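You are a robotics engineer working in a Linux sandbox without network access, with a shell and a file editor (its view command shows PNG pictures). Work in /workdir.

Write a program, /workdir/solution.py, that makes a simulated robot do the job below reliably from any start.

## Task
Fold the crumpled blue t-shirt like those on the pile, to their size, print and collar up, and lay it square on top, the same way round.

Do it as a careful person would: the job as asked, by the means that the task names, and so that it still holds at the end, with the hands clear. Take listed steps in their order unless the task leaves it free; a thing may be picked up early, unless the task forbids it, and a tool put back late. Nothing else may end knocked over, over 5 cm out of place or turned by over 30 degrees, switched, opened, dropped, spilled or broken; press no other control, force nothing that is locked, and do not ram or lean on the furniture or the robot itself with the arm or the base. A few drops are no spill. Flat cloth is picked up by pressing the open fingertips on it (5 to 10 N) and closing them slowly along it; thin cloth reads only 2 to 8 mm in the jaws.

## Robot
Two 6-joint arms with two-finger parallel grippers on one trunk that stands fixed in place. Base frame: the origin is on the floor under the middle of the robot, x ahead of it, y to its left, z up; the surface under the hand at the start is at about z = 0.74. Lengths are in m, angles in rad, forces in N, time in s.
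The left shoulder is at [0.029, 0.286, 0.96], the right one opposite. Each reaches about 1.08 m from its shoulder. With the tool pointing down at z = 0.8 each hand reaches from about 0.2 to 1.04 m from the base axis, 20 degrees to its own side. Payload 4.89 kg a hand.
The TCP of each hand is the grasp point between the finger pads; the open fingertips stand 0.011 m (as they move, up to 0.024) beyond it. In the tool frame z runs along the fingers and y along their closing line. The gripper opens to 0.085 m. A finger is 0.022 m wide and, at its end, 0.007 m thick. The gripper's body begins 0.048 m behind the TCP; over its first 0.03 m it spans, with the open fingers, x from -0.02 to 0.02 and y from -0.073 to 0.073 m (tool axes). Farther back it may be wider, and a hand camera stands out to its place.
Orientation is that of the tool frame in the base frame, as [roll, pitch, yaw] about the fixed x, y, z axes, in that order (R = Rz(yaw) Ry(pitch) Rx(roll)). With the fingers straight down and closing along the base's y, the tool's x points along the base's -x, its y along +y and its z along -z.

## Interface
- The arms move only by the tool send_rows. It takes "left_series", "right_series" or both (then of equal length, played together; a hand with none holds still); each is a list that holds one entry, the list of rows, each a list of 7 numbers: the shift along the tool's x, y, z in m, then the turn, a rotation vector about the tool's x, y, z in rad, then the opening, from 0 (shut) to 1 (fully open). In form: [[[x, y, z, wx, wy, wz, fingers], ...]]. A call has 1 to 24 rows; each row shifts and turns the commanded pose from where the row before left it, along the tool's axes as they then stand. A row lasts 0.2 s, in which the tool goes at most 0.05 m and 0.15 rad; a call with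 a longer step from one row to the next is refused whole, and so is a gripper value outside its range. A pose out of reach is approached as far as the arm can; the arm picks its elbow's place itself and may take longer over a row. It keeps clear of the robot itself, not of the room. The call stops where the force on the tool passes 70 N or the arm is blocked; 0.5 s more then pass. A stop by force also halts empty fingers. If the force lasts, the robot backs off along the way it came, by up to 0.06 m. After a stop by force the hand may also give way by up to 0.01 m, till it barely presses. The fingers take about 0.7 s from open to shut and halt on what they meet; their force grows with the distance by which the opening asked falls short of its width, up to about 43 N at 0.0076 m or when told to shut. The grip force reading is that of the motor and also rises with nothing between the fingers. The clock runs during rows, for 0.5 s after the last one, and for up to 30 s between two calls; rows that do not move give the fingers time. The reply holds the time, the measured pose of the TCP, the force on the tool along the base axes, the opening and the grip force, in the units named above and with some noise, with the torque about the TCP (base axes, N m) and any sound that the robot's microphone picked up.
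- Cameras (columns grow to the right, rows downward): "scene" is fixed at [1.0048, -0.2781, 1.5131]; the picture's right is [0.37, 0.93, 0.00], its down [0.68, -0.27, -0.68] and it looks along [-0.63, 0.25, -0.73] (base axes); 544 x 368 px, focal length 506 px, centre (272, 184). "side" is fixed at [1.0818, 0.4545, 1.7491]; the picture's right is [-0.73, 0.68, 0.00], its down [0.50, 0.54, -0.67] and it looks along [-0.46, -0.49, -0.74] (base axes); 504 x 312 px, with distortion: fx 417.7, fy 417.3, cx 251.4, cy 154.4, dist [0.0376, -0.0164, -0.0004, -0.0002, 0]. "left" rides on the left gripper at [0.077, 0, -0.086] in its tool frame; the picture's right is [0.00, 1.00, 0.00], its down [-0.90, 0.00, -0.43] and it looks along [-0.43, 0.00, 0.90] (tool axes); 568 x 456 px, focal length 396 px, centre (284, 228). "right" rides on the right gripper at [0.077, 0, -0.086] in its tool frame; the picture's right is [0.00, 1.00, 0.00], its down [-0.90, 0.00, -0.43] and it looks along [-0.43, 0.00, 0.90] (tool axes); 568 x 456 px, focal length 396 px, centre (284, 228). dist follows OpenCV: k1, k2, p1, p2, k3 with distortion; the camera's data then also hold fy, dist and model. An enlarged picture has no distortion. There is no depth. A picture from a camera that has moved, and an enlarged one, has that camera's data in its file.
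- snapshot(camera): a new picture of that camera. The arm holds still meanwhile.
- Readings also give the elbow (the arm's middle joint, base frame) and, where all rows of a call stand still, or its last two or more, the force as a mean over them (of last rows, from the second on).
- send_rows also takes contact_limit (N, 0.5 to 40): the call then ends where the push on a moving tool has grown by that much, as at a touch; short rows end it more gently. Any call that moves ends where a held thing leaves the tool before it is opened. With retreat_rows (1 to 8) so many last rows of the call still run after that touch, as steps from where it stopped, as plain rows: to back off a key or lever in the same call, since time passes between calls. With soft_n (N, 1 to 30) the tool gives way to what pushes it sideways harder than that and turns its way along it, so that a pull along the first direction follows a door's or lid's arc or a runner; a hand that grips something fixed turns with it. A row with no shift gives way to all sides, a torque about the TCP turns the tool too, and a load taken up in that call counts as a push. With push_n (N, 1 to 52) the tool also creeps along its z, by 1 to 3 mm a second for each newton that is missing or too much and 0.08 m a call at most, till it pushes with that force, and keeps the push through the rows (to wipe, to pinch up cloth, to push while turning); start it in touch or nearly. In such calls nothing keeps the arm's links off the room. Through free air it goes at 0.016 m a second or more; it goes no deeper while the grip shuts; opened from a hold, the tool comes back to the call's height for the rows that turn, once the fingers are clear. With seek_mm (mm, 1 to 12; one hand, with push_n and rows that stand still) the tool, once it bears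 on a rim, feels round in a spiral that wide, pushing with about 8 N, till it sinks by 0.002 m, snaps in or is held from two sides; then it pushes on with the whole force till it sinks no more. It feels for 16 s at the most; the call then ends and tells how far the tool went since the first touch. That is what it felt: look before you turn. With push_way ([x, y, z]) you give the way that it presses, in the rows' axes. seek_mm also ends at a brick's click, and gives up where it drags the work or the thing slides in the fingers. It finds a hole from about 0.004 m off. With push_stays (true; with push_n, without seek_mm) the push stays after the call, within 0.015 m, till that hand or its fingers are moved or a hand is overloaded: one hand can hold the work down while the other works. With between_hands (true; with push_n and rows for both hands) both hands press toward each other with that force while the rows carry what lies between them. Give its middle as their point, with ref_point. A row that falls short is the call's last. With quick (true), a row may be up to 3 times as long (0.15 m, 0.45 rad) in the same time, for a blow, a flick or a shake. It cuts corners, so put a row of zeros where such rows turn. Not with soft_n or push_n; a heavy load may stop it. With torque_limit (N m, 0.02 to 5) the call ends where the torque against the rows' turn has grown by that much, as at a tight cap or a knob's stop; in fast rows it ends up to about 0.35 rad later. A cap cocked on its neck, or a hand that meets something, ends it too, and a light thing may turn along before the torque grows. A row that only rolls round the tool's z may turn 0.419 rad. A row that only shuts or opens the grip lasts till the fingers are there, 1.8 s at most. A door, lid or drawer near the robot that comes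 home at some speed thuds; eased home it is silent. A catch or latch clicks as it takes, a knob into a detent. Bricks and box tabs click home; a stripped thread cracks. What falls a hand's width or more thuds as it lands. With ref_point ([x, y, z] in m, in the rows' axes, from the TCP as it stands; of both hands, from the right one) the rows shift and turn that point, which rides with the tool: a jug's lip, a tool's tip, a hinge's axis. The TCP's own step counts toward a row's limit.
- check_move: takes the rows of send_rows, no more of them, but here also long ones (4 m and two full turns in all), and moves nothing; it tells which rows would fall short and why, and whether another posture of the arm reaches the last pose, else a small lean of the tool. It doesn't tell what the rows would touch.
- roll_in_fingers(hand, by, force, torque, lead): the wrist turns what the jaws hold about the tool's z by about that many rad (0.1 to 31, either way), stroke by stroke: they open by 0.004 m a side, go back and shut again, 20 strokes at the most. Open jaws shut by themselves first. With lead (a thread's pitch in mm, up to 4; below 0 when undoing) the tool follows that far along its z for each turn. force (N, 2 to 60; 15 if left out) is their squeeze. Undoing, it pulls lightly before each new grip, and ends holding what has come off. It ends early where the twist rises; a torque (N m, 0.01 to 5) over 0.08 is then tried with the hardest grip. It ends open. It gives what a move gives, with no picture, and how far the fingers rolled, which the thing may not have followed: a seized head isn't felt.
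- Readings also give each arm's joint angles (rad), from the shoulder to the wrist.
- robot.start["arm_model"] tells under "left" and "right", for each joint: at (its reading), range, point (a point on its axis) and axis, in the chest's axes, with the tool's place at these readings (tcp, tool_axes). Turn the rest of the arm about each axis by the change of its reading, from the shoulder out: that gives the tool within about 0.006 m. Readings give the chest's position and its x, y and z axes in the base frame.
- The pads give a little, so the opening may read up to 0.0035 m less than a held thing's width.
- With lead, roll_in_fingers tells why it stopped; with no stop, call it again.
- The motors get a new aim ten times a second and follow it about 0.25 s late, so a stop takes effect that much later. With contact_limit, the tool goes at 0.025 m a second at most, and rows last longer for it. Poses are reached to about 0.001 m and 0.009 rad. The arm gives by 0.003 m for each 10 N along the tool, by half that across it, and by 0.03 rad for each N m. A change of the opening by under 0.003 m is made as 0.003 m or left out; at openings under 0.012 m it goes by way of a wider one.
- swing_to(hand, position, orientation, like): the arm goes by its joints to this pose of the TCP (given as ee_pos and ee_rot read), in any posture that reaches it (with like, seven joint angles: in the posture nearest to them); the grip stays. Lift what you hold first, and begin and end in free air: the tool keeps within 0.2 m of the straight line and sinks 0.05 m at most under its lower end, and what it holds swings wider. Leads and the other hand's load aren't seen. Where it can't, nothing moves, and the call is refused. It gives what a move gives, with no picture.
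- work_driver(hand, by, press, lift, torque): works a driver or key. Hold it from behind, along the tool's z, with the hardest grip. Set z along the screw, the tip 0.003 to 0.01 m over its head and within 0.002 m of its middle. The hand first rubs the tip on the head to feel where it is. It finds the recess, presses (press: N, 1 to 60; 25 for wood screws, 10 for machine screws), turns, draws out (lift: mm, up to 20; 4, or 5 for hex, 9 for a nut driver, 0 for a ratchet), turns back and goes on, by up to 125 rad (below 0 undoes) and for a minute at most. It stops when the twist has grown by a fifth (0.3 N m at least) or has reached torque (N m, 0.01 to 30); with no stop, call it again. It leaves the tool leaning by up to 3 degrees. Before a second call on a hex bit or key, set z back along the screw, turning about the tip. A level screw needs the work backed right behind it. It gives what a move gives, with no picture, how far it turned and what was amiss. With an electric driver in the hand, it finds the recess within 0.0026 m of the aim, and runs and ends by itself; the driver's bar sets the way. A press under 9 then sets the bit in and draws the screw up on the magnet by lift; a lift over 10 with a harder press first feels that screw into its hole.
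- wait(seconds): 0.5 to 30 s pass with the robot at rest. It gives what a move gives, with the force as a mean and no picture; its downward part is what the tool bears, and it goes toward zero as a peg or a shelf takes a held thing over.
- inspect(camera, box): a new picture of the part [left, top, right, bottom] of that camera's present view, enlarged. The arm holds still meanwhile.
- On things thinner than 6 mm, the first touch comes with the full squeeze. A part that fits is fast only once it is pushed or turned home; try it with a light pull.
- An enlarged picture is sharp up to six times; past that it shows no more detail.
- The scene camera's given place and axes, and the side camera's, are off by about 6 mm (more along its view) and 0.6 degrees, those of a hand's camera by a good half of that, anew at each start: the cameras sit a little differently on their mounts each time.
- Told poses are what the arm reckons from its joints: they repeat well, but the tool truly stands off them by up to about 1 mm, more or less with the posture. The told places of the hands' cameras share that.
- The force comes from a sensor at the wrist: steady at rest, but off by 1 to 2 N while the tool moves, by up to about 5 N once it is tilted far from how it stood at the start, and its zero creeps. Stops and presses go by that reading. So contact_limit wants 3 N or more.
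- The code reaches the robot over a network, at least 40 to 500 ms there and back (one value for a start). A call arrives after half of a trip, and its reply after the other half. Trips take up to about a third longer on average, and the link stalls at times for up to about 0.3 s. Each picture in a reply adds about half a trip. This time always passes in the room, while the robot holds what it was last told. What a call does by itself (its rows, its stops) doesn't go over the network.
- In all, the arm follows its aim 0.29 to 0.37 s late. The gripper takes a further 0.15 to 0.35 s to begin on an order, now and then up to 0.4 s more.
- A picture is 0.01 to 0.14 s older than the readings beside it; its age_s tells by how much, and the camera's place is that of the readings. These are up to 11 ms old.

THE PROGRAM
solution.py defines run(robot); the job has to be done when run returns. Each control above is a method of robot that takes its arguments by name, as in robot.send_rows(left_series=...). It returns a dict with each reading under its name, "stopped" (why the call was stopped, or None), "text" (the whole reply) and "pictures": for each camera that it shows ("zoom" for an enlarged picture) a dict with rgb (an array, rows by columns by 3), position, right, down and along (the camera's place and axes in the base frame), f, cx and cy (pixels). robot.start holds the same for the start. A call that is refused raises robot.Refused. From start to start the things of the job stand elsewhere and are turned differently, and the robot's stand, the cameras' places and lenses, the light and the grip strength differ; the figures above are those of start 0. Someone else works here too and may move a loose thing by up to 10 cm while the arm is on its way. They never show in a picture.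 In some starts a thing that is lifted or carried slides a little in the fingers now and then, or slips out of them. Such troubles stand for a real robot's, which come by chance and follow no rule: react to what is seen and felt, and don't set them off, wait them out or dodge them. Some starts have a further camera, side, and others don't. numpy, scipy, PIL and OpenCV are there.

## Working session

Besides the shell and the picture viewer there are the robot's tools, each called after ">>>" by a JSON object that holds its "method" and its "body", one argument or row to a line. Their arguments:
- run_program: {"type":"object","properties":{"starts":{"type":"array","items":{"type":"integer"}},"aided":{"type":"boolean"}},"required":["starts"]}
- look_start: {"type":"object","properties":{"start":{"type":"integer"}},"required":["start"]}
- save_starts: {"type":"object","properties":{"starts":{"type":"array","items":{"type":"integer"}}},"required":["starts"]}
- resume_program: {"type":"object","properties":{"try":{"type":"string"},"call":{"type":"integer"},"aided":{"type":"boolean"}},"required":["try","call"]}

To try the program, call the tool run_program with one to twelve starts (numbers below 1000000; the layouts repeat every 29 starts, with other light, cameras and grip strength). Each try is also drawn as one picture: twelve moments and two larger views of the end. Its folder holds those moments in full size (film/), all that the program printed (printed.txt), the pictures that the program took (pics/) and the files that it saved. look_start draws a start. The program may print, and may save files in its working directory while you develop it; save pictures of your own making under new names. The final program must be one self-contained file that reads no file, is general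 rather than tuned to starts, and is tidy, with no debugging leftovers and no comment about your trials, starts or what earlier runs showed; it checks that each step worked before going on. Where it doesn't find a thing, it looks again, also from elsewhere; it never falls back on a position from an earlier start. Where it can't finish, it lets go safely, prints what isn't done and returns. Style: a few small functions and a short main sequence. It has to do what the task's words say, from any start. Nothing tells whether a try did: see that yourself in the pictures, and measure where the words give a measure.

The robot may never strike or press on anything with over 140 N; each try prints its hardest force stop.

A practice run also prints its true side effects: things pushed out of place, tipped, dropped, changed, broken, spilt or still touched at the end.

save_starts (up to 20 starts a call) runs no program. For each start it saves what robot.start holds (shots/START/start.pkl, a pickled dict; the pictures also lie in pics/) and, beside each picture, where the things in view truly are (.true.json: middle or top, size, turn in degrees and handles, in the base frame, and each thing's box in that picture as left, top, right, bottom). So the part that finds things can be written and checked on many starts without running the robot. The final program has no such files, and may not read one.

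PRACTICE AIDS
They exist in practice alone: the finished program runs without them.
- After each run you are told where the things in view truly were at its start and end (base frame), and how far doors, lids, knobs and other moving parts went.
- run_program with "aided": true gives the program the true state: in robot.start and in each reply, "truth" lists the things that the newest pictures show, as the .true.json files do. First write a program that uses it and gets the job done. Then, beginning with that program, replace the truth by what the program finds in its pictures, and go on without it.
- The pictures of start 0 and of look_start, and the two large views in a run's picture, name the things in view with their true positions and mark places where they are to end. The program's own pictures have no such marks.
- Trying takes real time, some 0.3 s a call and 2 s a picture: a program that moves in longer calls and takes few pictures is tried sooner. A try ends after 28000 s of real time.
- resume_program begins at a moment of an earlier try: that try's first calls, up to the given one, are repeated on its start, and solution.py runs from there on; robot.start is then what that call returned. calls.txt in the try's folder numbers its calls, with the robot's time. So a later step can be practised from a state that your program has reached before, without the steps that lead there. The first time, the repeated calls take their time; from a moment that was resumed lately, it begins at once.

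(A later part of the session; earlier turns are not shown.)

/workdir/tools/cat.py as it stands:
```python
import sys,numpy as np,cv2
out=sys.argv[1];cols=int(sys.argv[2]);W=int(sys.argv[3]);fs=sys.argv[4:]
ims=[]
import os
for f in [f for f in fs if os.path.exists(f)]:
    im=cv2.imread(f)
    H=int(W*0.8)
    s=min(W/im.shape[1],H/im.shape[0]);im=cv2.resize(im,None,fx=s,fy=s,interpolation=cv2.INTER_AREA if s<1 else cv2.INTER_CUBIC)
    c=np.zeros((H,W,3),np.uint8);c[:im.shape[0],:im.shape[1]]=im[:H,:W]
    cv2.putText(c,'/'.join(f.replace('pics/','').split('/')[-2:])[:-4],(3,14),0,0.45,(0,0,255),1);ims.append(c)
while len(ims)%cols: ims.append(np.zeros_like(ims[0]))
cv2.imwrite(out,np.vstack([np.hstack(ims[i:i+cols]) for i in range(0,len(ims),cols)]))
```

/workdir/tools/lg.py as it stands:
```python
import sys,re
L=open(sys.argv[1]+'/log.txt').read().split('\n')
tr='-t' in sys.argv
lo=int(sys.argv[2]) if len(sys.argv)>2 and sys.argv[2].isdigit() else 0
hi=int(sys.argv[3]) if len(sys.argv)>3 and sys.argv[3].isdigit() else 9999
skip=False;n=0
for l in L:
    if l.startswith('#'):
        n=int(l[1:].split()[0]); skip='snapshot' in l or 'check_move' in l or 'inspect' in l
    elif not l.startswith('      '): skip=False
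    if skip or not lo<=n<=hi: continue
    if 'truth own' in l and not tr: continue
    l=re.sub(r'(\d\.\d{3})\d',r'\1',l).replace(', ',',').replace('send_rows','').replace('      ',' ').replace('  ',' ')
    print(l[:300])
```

View /workdir/view/a.png

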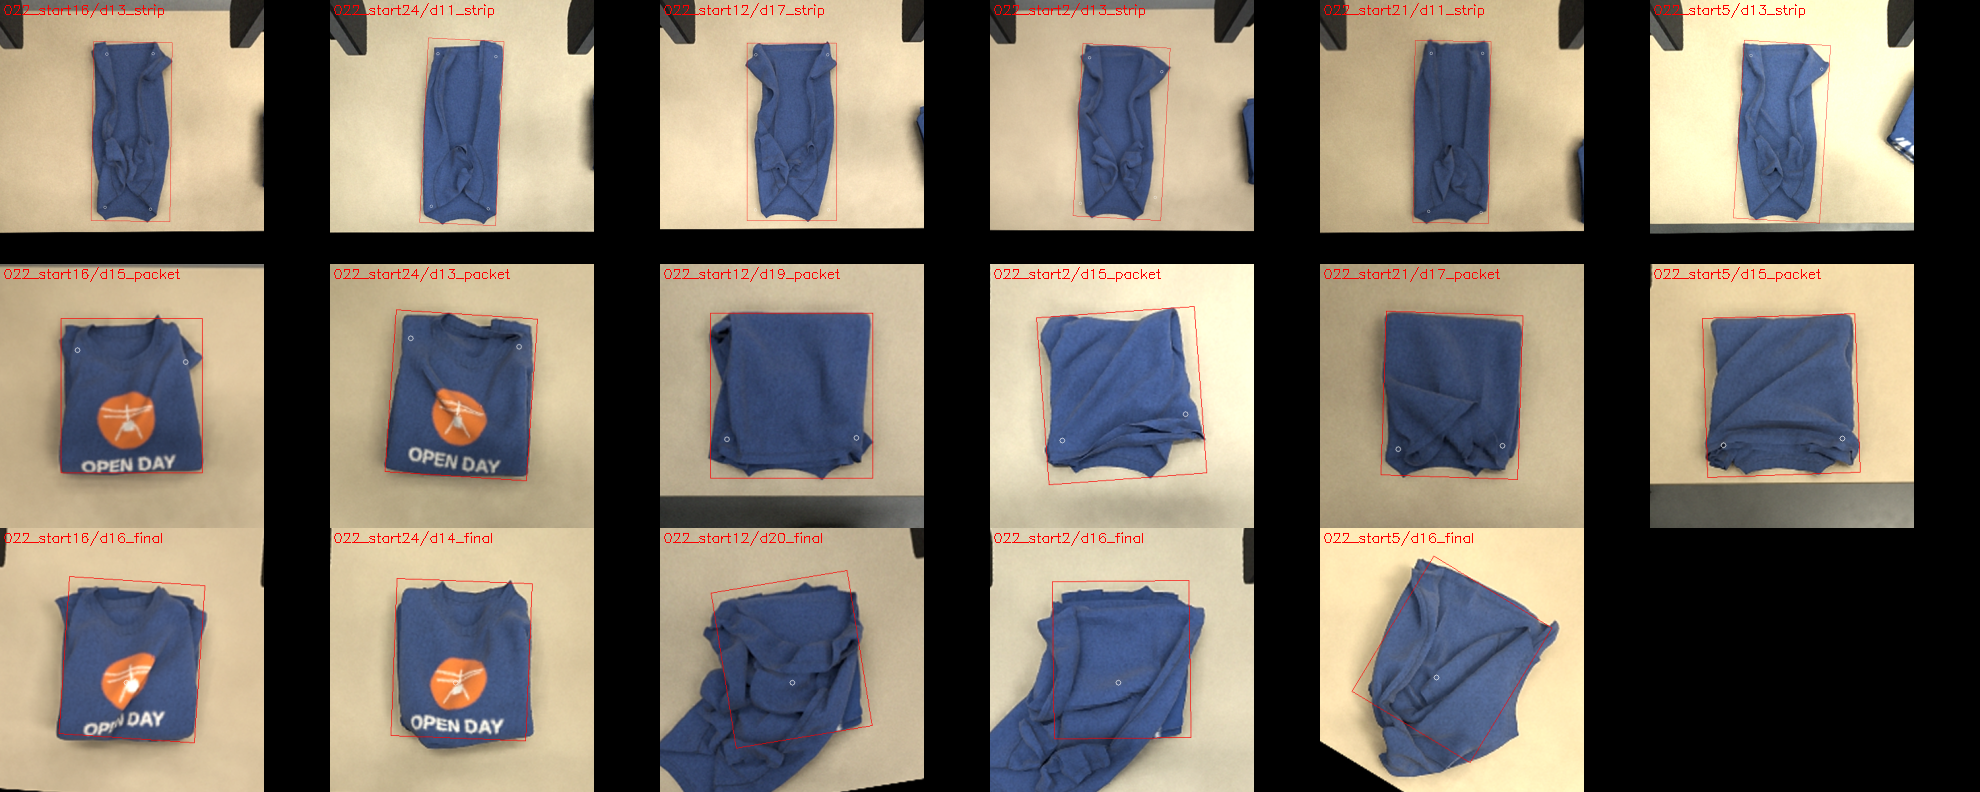

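```bash
cd /workdir && for r in 020_start12 020_start21 020_start0 020_start16 021_start12 021_start2; do echo $r; grep -E "truth own|>> (strip|packet|pile)" runs/$r/log.txt | tail -9 | cut -c1-190 | sed 's/, /,/g'; done; python tools/cat.py view/a.png 4 480 $(for r in 020_start12 020_start21 020_start0 020_start16; do ls runs/$r/d*packet.png | tail -1; done) $(for r in 020_start12 020_start21 020_start0 020_start16; do ls runs/$r/d*final.png | tail -1; done) runs/022_start21/d13*  runs/022_start21/d15* runs/022_start21/d10* runs/022_start21/d11*
```

```text
020_start12
      truth own [[0.669,-0.257,0.797],[0.688,-0.327,0.809],[0.703,-0.368,0.916],[0.665,-0.193,1.018]] neck [0.707,-0.261,0.831] open 0.1 top 1.053 {}
      truth own [[0.668,-0.257,0.797],[0.688,-0.326,0.809],[0.704,-0.368,0.916],[0.665,-0.193,1.018]] neck [0.708,-0.26,0.831] open 0.1 top 1.053 {}
      truth own [[0.668,-0.257,0.797],[0.687,-0.326,0.809],[0.704,-0.368,0.916],[0.665,-0.193,1.018]] neck [0.708,-0.26,0.831] open 0.1 top 1.053 {}
      truth own [[0.668,-0.257,0.797],[0.688,-0.327,0.809],[0.704,-0.368,0.916],[0.665,-0.193,1.018]] neck [0.708,-0.26,0.831] open 0.1 top 1.053 {}
      truth own [[0.655,-0.245,0.796],[0.662,-0.34,0.799],[0.563,-0.391,0.799],[0.434,-0.234,0.79]] neck [0.64,-0.275,0.801] open 0.28 top 0.82 {}
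      truth own [[0.655,-0.245,0.796],[0.663,-0.337,0.795],[0.565,-0.39,0.8],[0.436,-0.234,0.789]] neck [0.641,-0.275,0.801] open 0.28 top 0.823 {}
      truth own [[0.655,-0.245,0.797],[0.663,-0.338,0.796],[0.56,-0.392,0.8],[0.435,-0.233,0.791]] neck [0.636,-0.277,0.801] open 0.29 top 0.822 {}
      truth own [[0.655,-0.245,0.797],[0.663,-0.338,0.796],[0.56,-0.392,0.8],[0.435,-0.233,0.791]] neck [0.636,-0.277,0.801] open 0.29 top 0.822 {}
      truth own [[0.655,-0.245,0.797],[0.663,-0.338,0.796],[0.56,-0.392,0.8],[0.435,-0.233,0.791]] neck [0.636,-0.277,0.801] open 0.29 top 0.822 {}
020_start21
      truth own [[0.625,-0.168,0.812],[0.627,-0.327,0.824],[0.626,-0.353,0.933],[0.604,-0.218,0.929]] neck [0.647,-0.262,0.829] open 0.09 top 1.059 {}
      truth own [[0.596,-0.257,0.813],[0.592,-0.413,0.824],[0.591,-0.437,0.933],[0.572,-0.303,0.929]] neck [0.614,-0.346,0.829] open 0.09 top 1.059 {}
      truth own [[0.593,-0.257,0.813],[0.59,-0.412,0.824],[0.59,-0.437,0.933],[0.571,-0.303,0.929]] neck [0.611,-0.346,0.829] open 0.09 top 1.059 {}
      truth own [[0.596,-0.257,0.813],[0.593,-0.412,0.824],[0.592,-0.437,0.933],[0.572,-0.303,0.929]] neck [0.614,-0.346,0.83] open 0.09 top 1.059 {}
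      truth own [[0.559,-0.241,0.788],[0.553,-0.419,0.791],[0.444,-0.436,0.79],[0.445,-0.299,0.786]] neck [0.551,-0.344,0.789] open 0.3 top 0.812 {}
      truth own [[0.56,-0.24,0.787],[0.553,-0.419,0.791],[0.445,-0.435,0.791],[0.445,-0.299,0.786]] neck [0.552,-0.345,0.789] open 0.31 top 0.81 {}
      truth own [[0.56,-0.239,0.788],[0.553,-0.419,0.791],[0.442,-0.435,0.79],[0.438,-0.299,0.786]] neck [0.545,-0.343,0.79] open 0.32 top 0.81 {}
      truth own [[0.56,-0.239,0.787],[0.553,-0.419,0.791],[0.443,-0.435,0.79],[0.438,-0.299,0.786]] neck [0.545,-0.343,0.79] open 0.32 top 0.81 {}
      truth own [[0.56,-0.239,0.787],[0.553,-0.419,0.791],[0.443,-0.435,0.79],[0.438,-0.299,0.786]] neck [0.545,-0.343,0.79] open 0.32 top 0.81 {}
020_start0
      truth own [[0.752,-0.279,0.833],[0.756,-0.35,0.825],[0.757,-0.306,0.875],[0.766,-0.209,0.929]] neck [0.774,-0.301,0.823] open 0.08 top 1.057 {}
      truth own [[0.744,-0.307,0.834],[0.75,-0.379,0.826],[0.749,-0.336,0.874],[0.761,-0.238,0.93]] neck [0.769,-0.33,0.824] open 0.08 top 1.058 {}
      truth own [[0.745,-0.307,0.834],[0.747,-0.379,0.825],[0.749,-0.336,0.874],[0.761,-0.238,0.931]] neck [0.767,-0.329,0.824] open 0.08 top 1.058 {}
      truth own [[0.743,-0.307,0.834],[0.742,-0.378,0.825],[0.746,-0.336,0.875],[0.761,-0.238,0.931]] neck [0.764,-0.329,0.823] open 0.08 top 1.058 {}
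      truth own [[0.687,-0.301,0.802],[0.7,-0.393,0.791],[0.664,-0.338,0.792],[0.626,-0.24,0.791]] neck [0.716,-0.332,0.783] open 0.29 top 0.815 {}
      truth own [[0.689,-0.302,0.801],[0.701,-0.393,0.791],[0.665,-0.338,0.791],[0.627,-0.24,0.791]] neck [0.717,-0.333,0.783] open 0.29 top 0.815 {}
      truth own [[0.677,-0.301,0.799],[0.702,-0.39,0.791],[0.65,-0.336,0.792],[0.618,-0.24,0.792]] neck [0.699,-0.326,0.789] open 0.3 top 0.818 {}
      truth own [[0.678,-0.302,0.798],[0.702,-0.39,0.791],[0.651,-0.336,0.791],[0.619,-0.24,0.792]] neck [0.699,-0.327,0.789] open 0.3 top 0.816 {}
      truth own [[0.678,-0.302,0.798],[0.702,-0.39,0.791],[0.651,-0.336,0.791],[0.619,-0.24,0.792]] neck [0.699,-0.327,0.789] open 0.3 top 0.816 {}
020_start16
      truth own [[0.688,-0.216,0.822],[0.677,-0.313,0.813],[0.685,-0.376,0.94],[0.692,-0.21,0.894]] neck [0.72,-0.315,0.832] open 0.09 top 1.058 {}
      truth own [[0.679,-0.278,0.825],[0.668,-0.374,0.813],[0.674,-0.437,0.939],[0.681,-0.274,0.895]] neck [0.709,-0.372,0.833] open 0.09 top 1.06 {}
      truth own [[0.678,-0.278,0.825],[0.666,-0.373,0.813],[0.673,-0.437,0.939],[0.681,-0.273,0.896]] neck [0.709,-0.372,0.833] open 0.09 top 1.061 {}
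      truth own [[0.677,-0.279,0.825],[0.664,-0.373,0.814],[0.672,-0.437,0.939],[0.68,-0.274,0.896]] neck [0.709,-0.371,0.833] open 0.09 top 1.061 {}
      truth own [[0.635,-0.261,0.795],[0.64,-0.398,0.795],[0.517,-0.439,0.79],[0.575,-0.272,0.795]] neck [0.633,-0.383,0.795] open 0.28 top 0.818 {}
      truth own [[0.635,-0.262,0.794],[0.641,-0.398,0.795],[0.519,-0.439,0.791],[0.576,-0.272,0.795]] neck [0.634,-0.383,0.794] open 0.3 top 0.814 {}
      truth own [[0.63,-0.262,0.792],[0.64,-0.397,0.796],[0.518,-0.44,0.791],[0.568,-0.27,0.794]] neck [0.629,-0.382,0.796] open 0.31 top 0.814 {}
      truth own [[0.63,-0.263,0.791],[0.64,-0.397,0.796],[0.518,-0.44,0.79],[0.569,-0.271,0.794]] neck [0.629,-0.382,0.795] open 0.31 top 0.813 {}
      truth own [[0.63,-0.263,0.791],[0.64,-0.397,0.796],[0.518,-0.44,0.79],[0.569,-0.271,0.794]] neck [0.629,-0.382,0.795] open 0.31 top 0.813 {}
021_start12
>> packet 0.252 0.238 0.888
      truth own [[0.377,0.152,0.744],[0.369,0.043,0.754],[0.489,0.134,0.747],[0.512,0.14,0.769]] neck [0.359,0.134,0.742] open 0.3 top 0.777 {}
      truth own [[0.378,0.153,0.744],[0.368,0.043,0.754],[0.488,0.134,0.747],[0.51,0.141,0.77]] neck [0.359,0.134,0.742] open 0.28 top 0.776 {}
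      truth own [[0.599,-0.067,0.832],[0.603,-0.288,0.849],[0.621,-0.172,0.918],[0.585,-0.154,0.932]] neck [0.639,-0.177,0.809] open 0.1 top 1.067 {}
      truth own [[0.66,-0.163,0.831],[0.674,-0.389,0.849],[0.682,-0.273,0.918],[0.648,-0.253,0.929]] neck [0.697,-0.275,0.808] open 0.09 top 1.067 {}
      truth own [[0.59,-0.177,0.742],[0.611,-0.409,0.783],[0.548,-0.303,0.787],[0.538,-0.274,0.786]] neck [0.662,-0.272,0.781] open 0.33 top 0.826 {}
      truth own [[0.59,-0.177,0.742],[0.612,-0.408,0.783],[0.549,-0.303,0.787],[0.539,-0.274,0.786]] neck [0.662,-0.271,0.782] open 0.34 top 0.818 {}
      truth own [[0.59,-0.177,0.742],[0.612,-0.408,0.783],[0.549,-0.303,0.787],[0.539,-0.274,0.786]] neck [0.662,-0.271,0.782] open 0.35 top 0.813 {}
      truth own [[0.59,-0.177,0.742],[0.612,-0.408,0.783],[0.549,-0.303,0.787],[0.539,-0.274,0.786]] neck [0.662,-0.271,0.782] open 0.35 top 0.813 {}
021_start2
>> packet 0.249 0.232 0.895
      truth own [[0.356,0.177,0.744],[0.344,0.05,0.746],[0.445,0.053,0.755],[0.492,0.216,0.758]] neck [0.338,0.146,0.742] open 0.29 top 0.781 {}
      truth own [[0.355,0.182,0.745],[0.341,0.051,0.745],[0.441,0.055,0.756],[0.489,0.218,0.759]] neck [0.335,0.149,0.742] open 0.27 top 0.779 {}
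      truth own [[0.608,-0.115,0.833],[0.585,-0.331,0.836],[0.598,-0.301,0.91],[0.596,-0.121,0.95]] neck [0.64,-0.215,0.802] open 0.09 top 1.06 {}
      truth own [[0.659,-0.225,0.835],[0.638,-0.436,0.838],[0.656,-0.405,0.91],[0.66,-0.228,0.953]] neck [0.678,-0.316,0.802] open 0.08 top 1.06 {}
      truth own [[0.612,-0.211,0.791],[0.588,-0.437,0.745],[0.566,-0.405,0.791],[0.517,-0.226,0.79]] neck [0.66,-0.312,0.781] open 0.32 top 0.821 {}
      truth own [[0.614,-0.211,0.791],[0.588,-0.436,0.744],[0.567,-0.405,0.79],[0.517,-0.227,0.791]] neck [0.66,-0.312,0.781] open 0.34 top 0.822 {}
      truth own [[0.614,-0.211,0.791],[0.588,-0.436,0.744],[0.567,-0.405,0.791],[0.517,-0.226,0.791]] neck [0.66,-0.312,0.781] open 0.34 top 0.816 {}
      truth own [[0.614,-0.211,0.791],[0.588,-0.436,0.744],[0.567,-0.405,0.791],[0.517,-0.226,0.791]] neck [0.66,-0.312,0.781] open 0.34 top 0.816 {}
```

View /workdir/view/a.png

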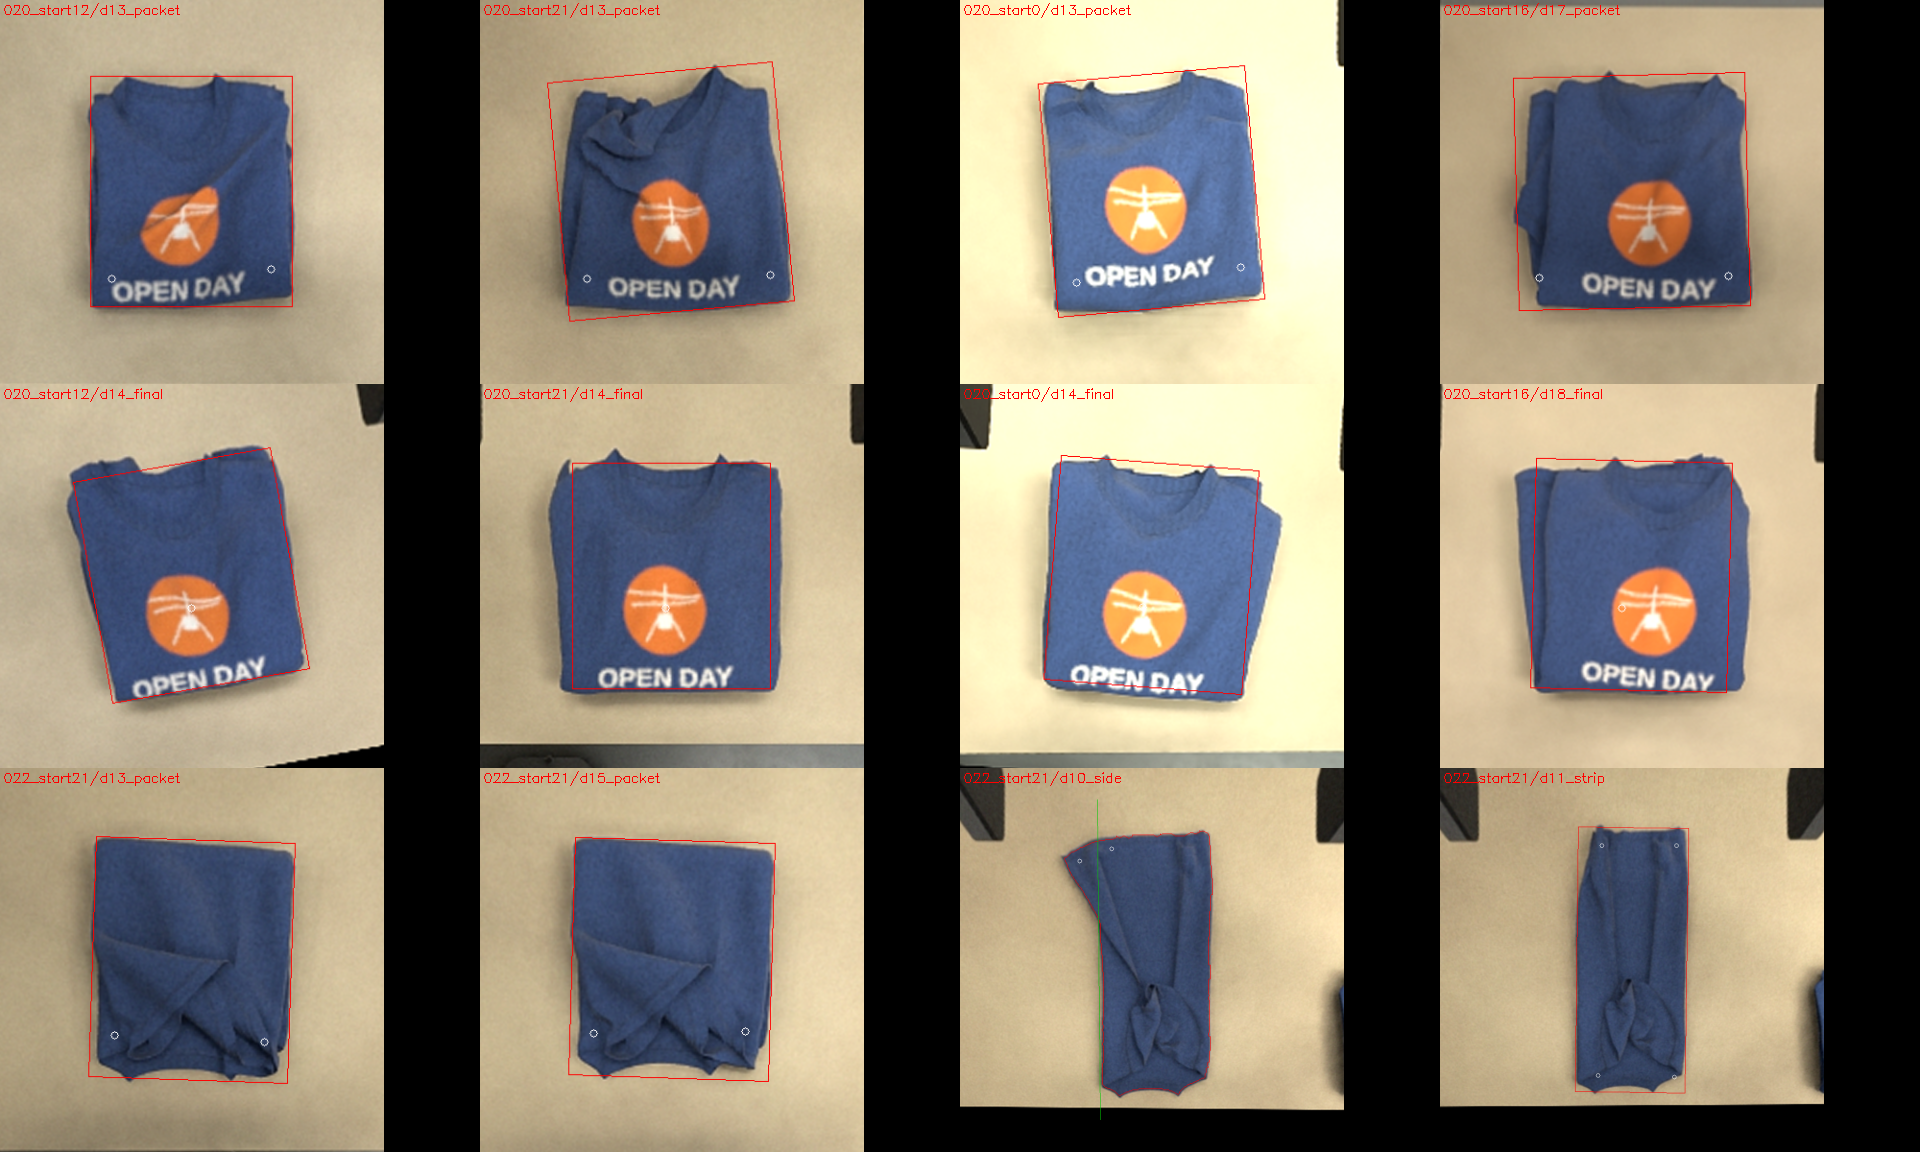

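```bash
cd /workdir && python tools/lg.py runs/022_start21 88 99 -t; python tools/lg.py runs/021_start21 99 103 -t;  python tools/lg.py runs/020_start21 99 108 -t
```

```text
>> strip 0.496 0.207 0.906
#89 t=160.1 real=7/846 [16]  L [0.822,0.147,0.773] F[-0.1,0.1,1.2] gap 0.048 0.0 | R [0.821,0.007,0.772] F[-0.3,-0.1,-0.2] gap 0.046 0.0
 truth own [[0.808,0.138,0.752],[0.808,0.038,0.753],[0.463,0.063,0.763],[0.486,0.141,0.756]] neck [0.346,0.105,0.742] open 0.52 top 0.789 {}
#90 t=162.3 real=17/863 [7] {'push_n': 7} L [0.798,0.147,0.771] F[-1.1,-0.1,7.5] gap 0.001 36.5 | R [0.798,0.007,0.767] F[1.4,-0.2,5.6] gap 0.003 36.7
 truth own [[0.799,0.138,0.747],[0.8,0.037,0.757],[0.465,0.061,0.763],[0.488,0.139,0.756]] neck [0.348,0.104,0.742] open 0.51 top 0.789 {}
#93 t=168.4 real=44/911 [24]  L [0.366,0.155,0.786] F[-0.4,-0.6,0.5] gap 0.001 37.1 | R [0.362,0.010,0.788] F[0.1,0.3,-0.6] gap 0.003 36.8
 truth own [[0.366,0.146,0.762],[0.342,0.041,0.76],[0.463,0.063,0.761],[0.487,0.142,0.749]] neck [0.348,0.105,0.742] open 0.26 top 0.794 {}
#94 t=169.8 real=11/922 [1]  L [0.366,0.155,0.786] F[-0.3,-0.3,0.5] gap 0.028 0.0 | R [0.362,0.011,0.788] F[0.0,0.2,-0.5] gap 0.028 0.0
 truth own [[0.357,0.144,0.761],[0.342,0.045,0.752],[0.464,0.063,0.761],[0.487,0.142,0.749]] neck [0.348,0.104,0.742] open 0.26 top 0.794 {}
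#95 t=171.2 real=9/931 [3]  L [0.326,0.155,0.793] F[-0.1,-0.6,0.2] gap 0.028 0.1 | R [0.322,0.011,0.793] F[-0.7,-0.5,-0.5] gap 0.028 0.1
 truth own [[0.356,0.144,0.761],[0.34,0.05,0.745],[0.464,0.063,0.761],[0.487,0.142,0.749]] neck [0.348,0.104,0.742] open 0.27 top 0.794 {}
#96 t=175.0 real=6/937 [15]  L [0.450,0.299,1.074] F[-0.4,-0.4,-0.2] gap 0.028 0.1 | R [0.335,-0.282,1.146] F[-0.2,-0.2,-1.2] gap 0.084 0.1
 truth own [[0.356,0.144,0.761],[0.34,0.05,0.745],[0.464,0.063,0.761],[0.487,0.142,0.749]] neck [0.348,0.104,0.742] open 0.27 top 0.794 {}
#98 t=176.7 real=1/939 [3]  L [0.450,0.299,1.073] F[-0.3,-0.4,0.3] gap 0.028 0.1 | R [0.337,-0.403,1.143] F[0.0,0.2,-0.1] gap 0.084 0.0
 truth own [[0.356,0.144,0.761],[0.34,0.05,0.745],[0.464,0.063,0.761],[0.487,0.142,0.749]] neck [0.348,0.104,0.742] open 0.27 top 0.794 {}
>> pile [0.438,-0.344] -0.0 0.239 0.205 0.774 [-0.035,0.007]
>> packet 0.25 0.232 0.912
>> spine [0.095,0.097] -0.0
#100 t=204.7 real=21/1172 [16]  L [0.582,0.211,0.771] F[-0.2,-0.1,1.6] gap 0.048 0.2 | R [0.584,0.022,0.772] F[-0.5,0.0,-0.1] gap 0.048 0.1
 truth own [[0.357,0.173,0.746],[0.358,0.043,0.748],[0.496,0.084,0.758],[0.497,0.177,0.757]] neck [0.351,0.114,0.742] open 0.3 top 0.777 {}
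#101 t=206.9 real=39/1211 [7] {'push_n': 7} L [0.558,0.211,0.772] F[2.0,-0.4,7.4] gap 0.002 36.4 | R [0.561,0.023,0.771] F[1.9,0.2,8.4] gap 0.001 36.8
 truth own [[0.358,0.173,0.746],[0.36,0.04,0.748],[0.494,0.085,0.758],[0.495,0.177,0.757]] neck [0.351,0.112,0.742] open 0.29 top 0.777 {}
#102 t=212.4 real=130/1341 [24] STOP:stopped in row 24 (right hand): the held thing left the tool; the commanded pose is now the measured one L [0.554,-0.164,1.064] F[0.3,0.0,-0.3] gap 0.002 36.9 | R [0.556,-0.352,1.064] F[-0.1,0.3,-0.6] gap 0.0 27.9
 note stopped in row 24 (right hand): the held thing left the tool; the commanded pose is now the measured one
 truth own [[0.528,-0.113,0.825],[0.461,-0.274,0.785],[0.521,-0.292,0.783],[0.547,-0.138,0.902]] neck [0.548,-0.16,0.757] open 0.16 top 1.052 {}
>> SETBACK stopped in row 24 (right hand): the held thing left the tool; the commanded pose is now the measured one

>> strip 0.499 0.224 0.873
#100 t=183.3 real=5/654 [14]  L [0.395,0.185,0.772] F[-0.2,0.0,0.6] gap 0.042 0.0 | R [0.368,0.002,0.771] F[-0.1,-0.1,-0.4] gap 0.040 0.0
 truth own [[0.822,0.174,0.748],[0.812,0.063,0.754],[0.501,0.028,0.757],[0.49,0.137,0.767]] neck [0.349,0.092,0.742] open 0.54 top 0.777 {}
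#101 t=187.4 real=32/686 [7] {'push_n': 7} L [0.418,0.185,0.767] F[0.2,0.6,10.6] gap 0.003 8.4 | R [0.388,0.003,0.767] F[-2.3,-0.3,9.0] gap 0.003 36.8
 truth own [[0.822,0.174,0.748],[0.812,0.063,0.754],[0.501,0.026,0.758],[0.495,0.138,0.765]] neck [0.377,0.095,0.746] open 0.52 top 0.777 {}
#104 t=193.5 real=42/734 [24]  L [0.746,0.203,0.784] F[-0.3,-0.3,1.0] gap 0.002 6.5 | R [0.790,0.015,0.784] F[-0.3,0.1,0.4] gap 0.002 37.3
 truth own [[0.821,0.17,0.75],[0.808,0.053,0.754],[0.714,0.007,0.749],[0.707,0.134,0.744]] neck [0.752,0.094,0.772] open 0.27 top 0.787 {}
#105 t=195.1 real=11/745 [1]  L [0.746,0.203,0.782] F[-0.1,-0.2,0.4] gap 0.023 0.0 | R [0.79,0.015,0.784] F[-0.2,0.1,-0.5] gap 0.024 0.1
 truth own [[0.821,0.17,0.749],[0.807,0.052,0.753],[0.712,0.008,0.749],[0.706,0.134,0.745]] neck [0.766,0.092,0.774] open 0.28 top 0.8 {}
#106 t=196.3 real=7/752 [2]  L [0.786,0.205,0.783] F[-0.3,-0.4,0.3] gap 0.023 0.0 | R [0.829,0.016,0.784] F[-0.4,0.3,-1.1] gap 0.024 0.0
 truth own [[0.821,0.17,0.749],[0.809,0.054,0.75],[0.712,0.008,0.749],[0.706,0.134,0.745]] neck [0.797,0.094,0.769] open 0.29 top 0.797 {}
#107 t=200.5 real=9/761 [17]  L [0.449,0.301,1.072] F[-0.1,0.0,-0.1] gap 0.023 0.1 | R [0.335,-0.283,1.142] F[-0.2,0.2,-0.8] gap 0.085 0.1
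 truth own [[0.821,0.17,0.749],[0.809,0.054,0.751],[0.712,0.008,0.749],[0.706,0.134,0.745]] neck [0.797,0.094,0.77] open 0.29 top 0.797 {}
```

```bash
cd /workdir && for s in 12 16 2 21 24 5; do grep -E -B2 ">> flat at" runs/022_start$s/log.txt | grep -E "truth|flat at" | cut -c1-100; grep ">> aim" runs/022_start$s/log.txt; grep -B6 ">> flat at" runs/022_start$s/log.txt | grep truth | tail -1 | cut -c1-70; done; cat runs/022_start21/calls.txt | sed -n 84,104p | cut -c1-150; ls src; grep -n "resum" -r src tools | head
```

```text
      truth own [[0.822, 0.289, 0.742], [0.819, -0.039, 0.747], [0.464, -0.081, 0.741], [0.49, 0.303
>> flat at [0.827, 0.298] [0.81, -0.046]
>> aim 0.006 -0.007
      truth own [[0.822, 0.289, 0.742], [0.819, -0.039, 0.747], [0.464
      truth own [[0.815, 0.279, 0.748], [0.814, -0.056, 0.747], [0.461, -0.087, 0.748], [0.482, 0.27
>> flat at [0.819, 0.284] [0.816, -0.06]
>> aim 0.003 0.003
      truth own [[0.815, 0.279, 0.748], [0.814, -0.056, 0.747], [0.461
      truth own [[0.806, 0.308, 0.746], [0.81, -0.031, 0.749], [0.474, -0.055, 0.741], [0.488, 0.333
>> flat at [0.802, 0.308] [0.807, -0.036]
>> aim 0.002 -0.001
      truth own [[0.806, 0.308, 0.746], [0.81, -0.031, 0.749], [0.474,
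      truth own [[0.815, 0.273, 0.748], [0.819, -0.071, 0.747], [0.458, -0.09, 0.741], [0.477, 0.261
>> flat at [0.82, 0.271] [0.823, -0.073]
>> aim -0.002 0.001
      truth own [[0.815, 0.273, 0.748], [0.819, -0.071, 0.747], [0.458
      truth own [[0.829, 0.298, 0.752], [0.837, -0.031, 0.745], [0.501, -0.052, 0.741], [0.481, 0.33
>> flat at [0.829, 0.3] [0.827, -0.044]
>> aim -0.005 -0.004
      truth own [[0.829, 0.298, 0.752], [0.837, -0.031, 0.745], [0.501
      truth own [[0.947, 0.296, 0.743], [0.947, -0.045, 0.749], [0.563, -0.131, 0.752], [0.615, 0.34
>> flat at [0.942, 0.297] [0.951, -0.047]
>> aim 0.002 -0.005
      truth own [[0.947, 0.296, 0.743], [0.947, -0.045, 0.749], [0.563
84 149.0 s send_rows
85 150.4 s send_rows
86 151.7 s send_rows
87 155.7 s send_rows
88 155.9 s snapshot
89 160.1 s send_rows
90 162.3 s send_rows
91 162.4 s snapshot
92 162.7 s snapshot
93 168.4 s send_rows
94 169.8 s send_rows
95 171.2 s send_rows
96 175.0 s send_rows
97 175.1 s snapshot
98 176.7 s send_rows
99 176.9 s snapshot
100 181.4 s send_rows
101 181.6 s snapshot
102 187.3 s send_rows
103 190.2 s send_rows
104 190.4 s snapshot
main.py
main_018.py
main_021.py
v.py
x_check.py
```

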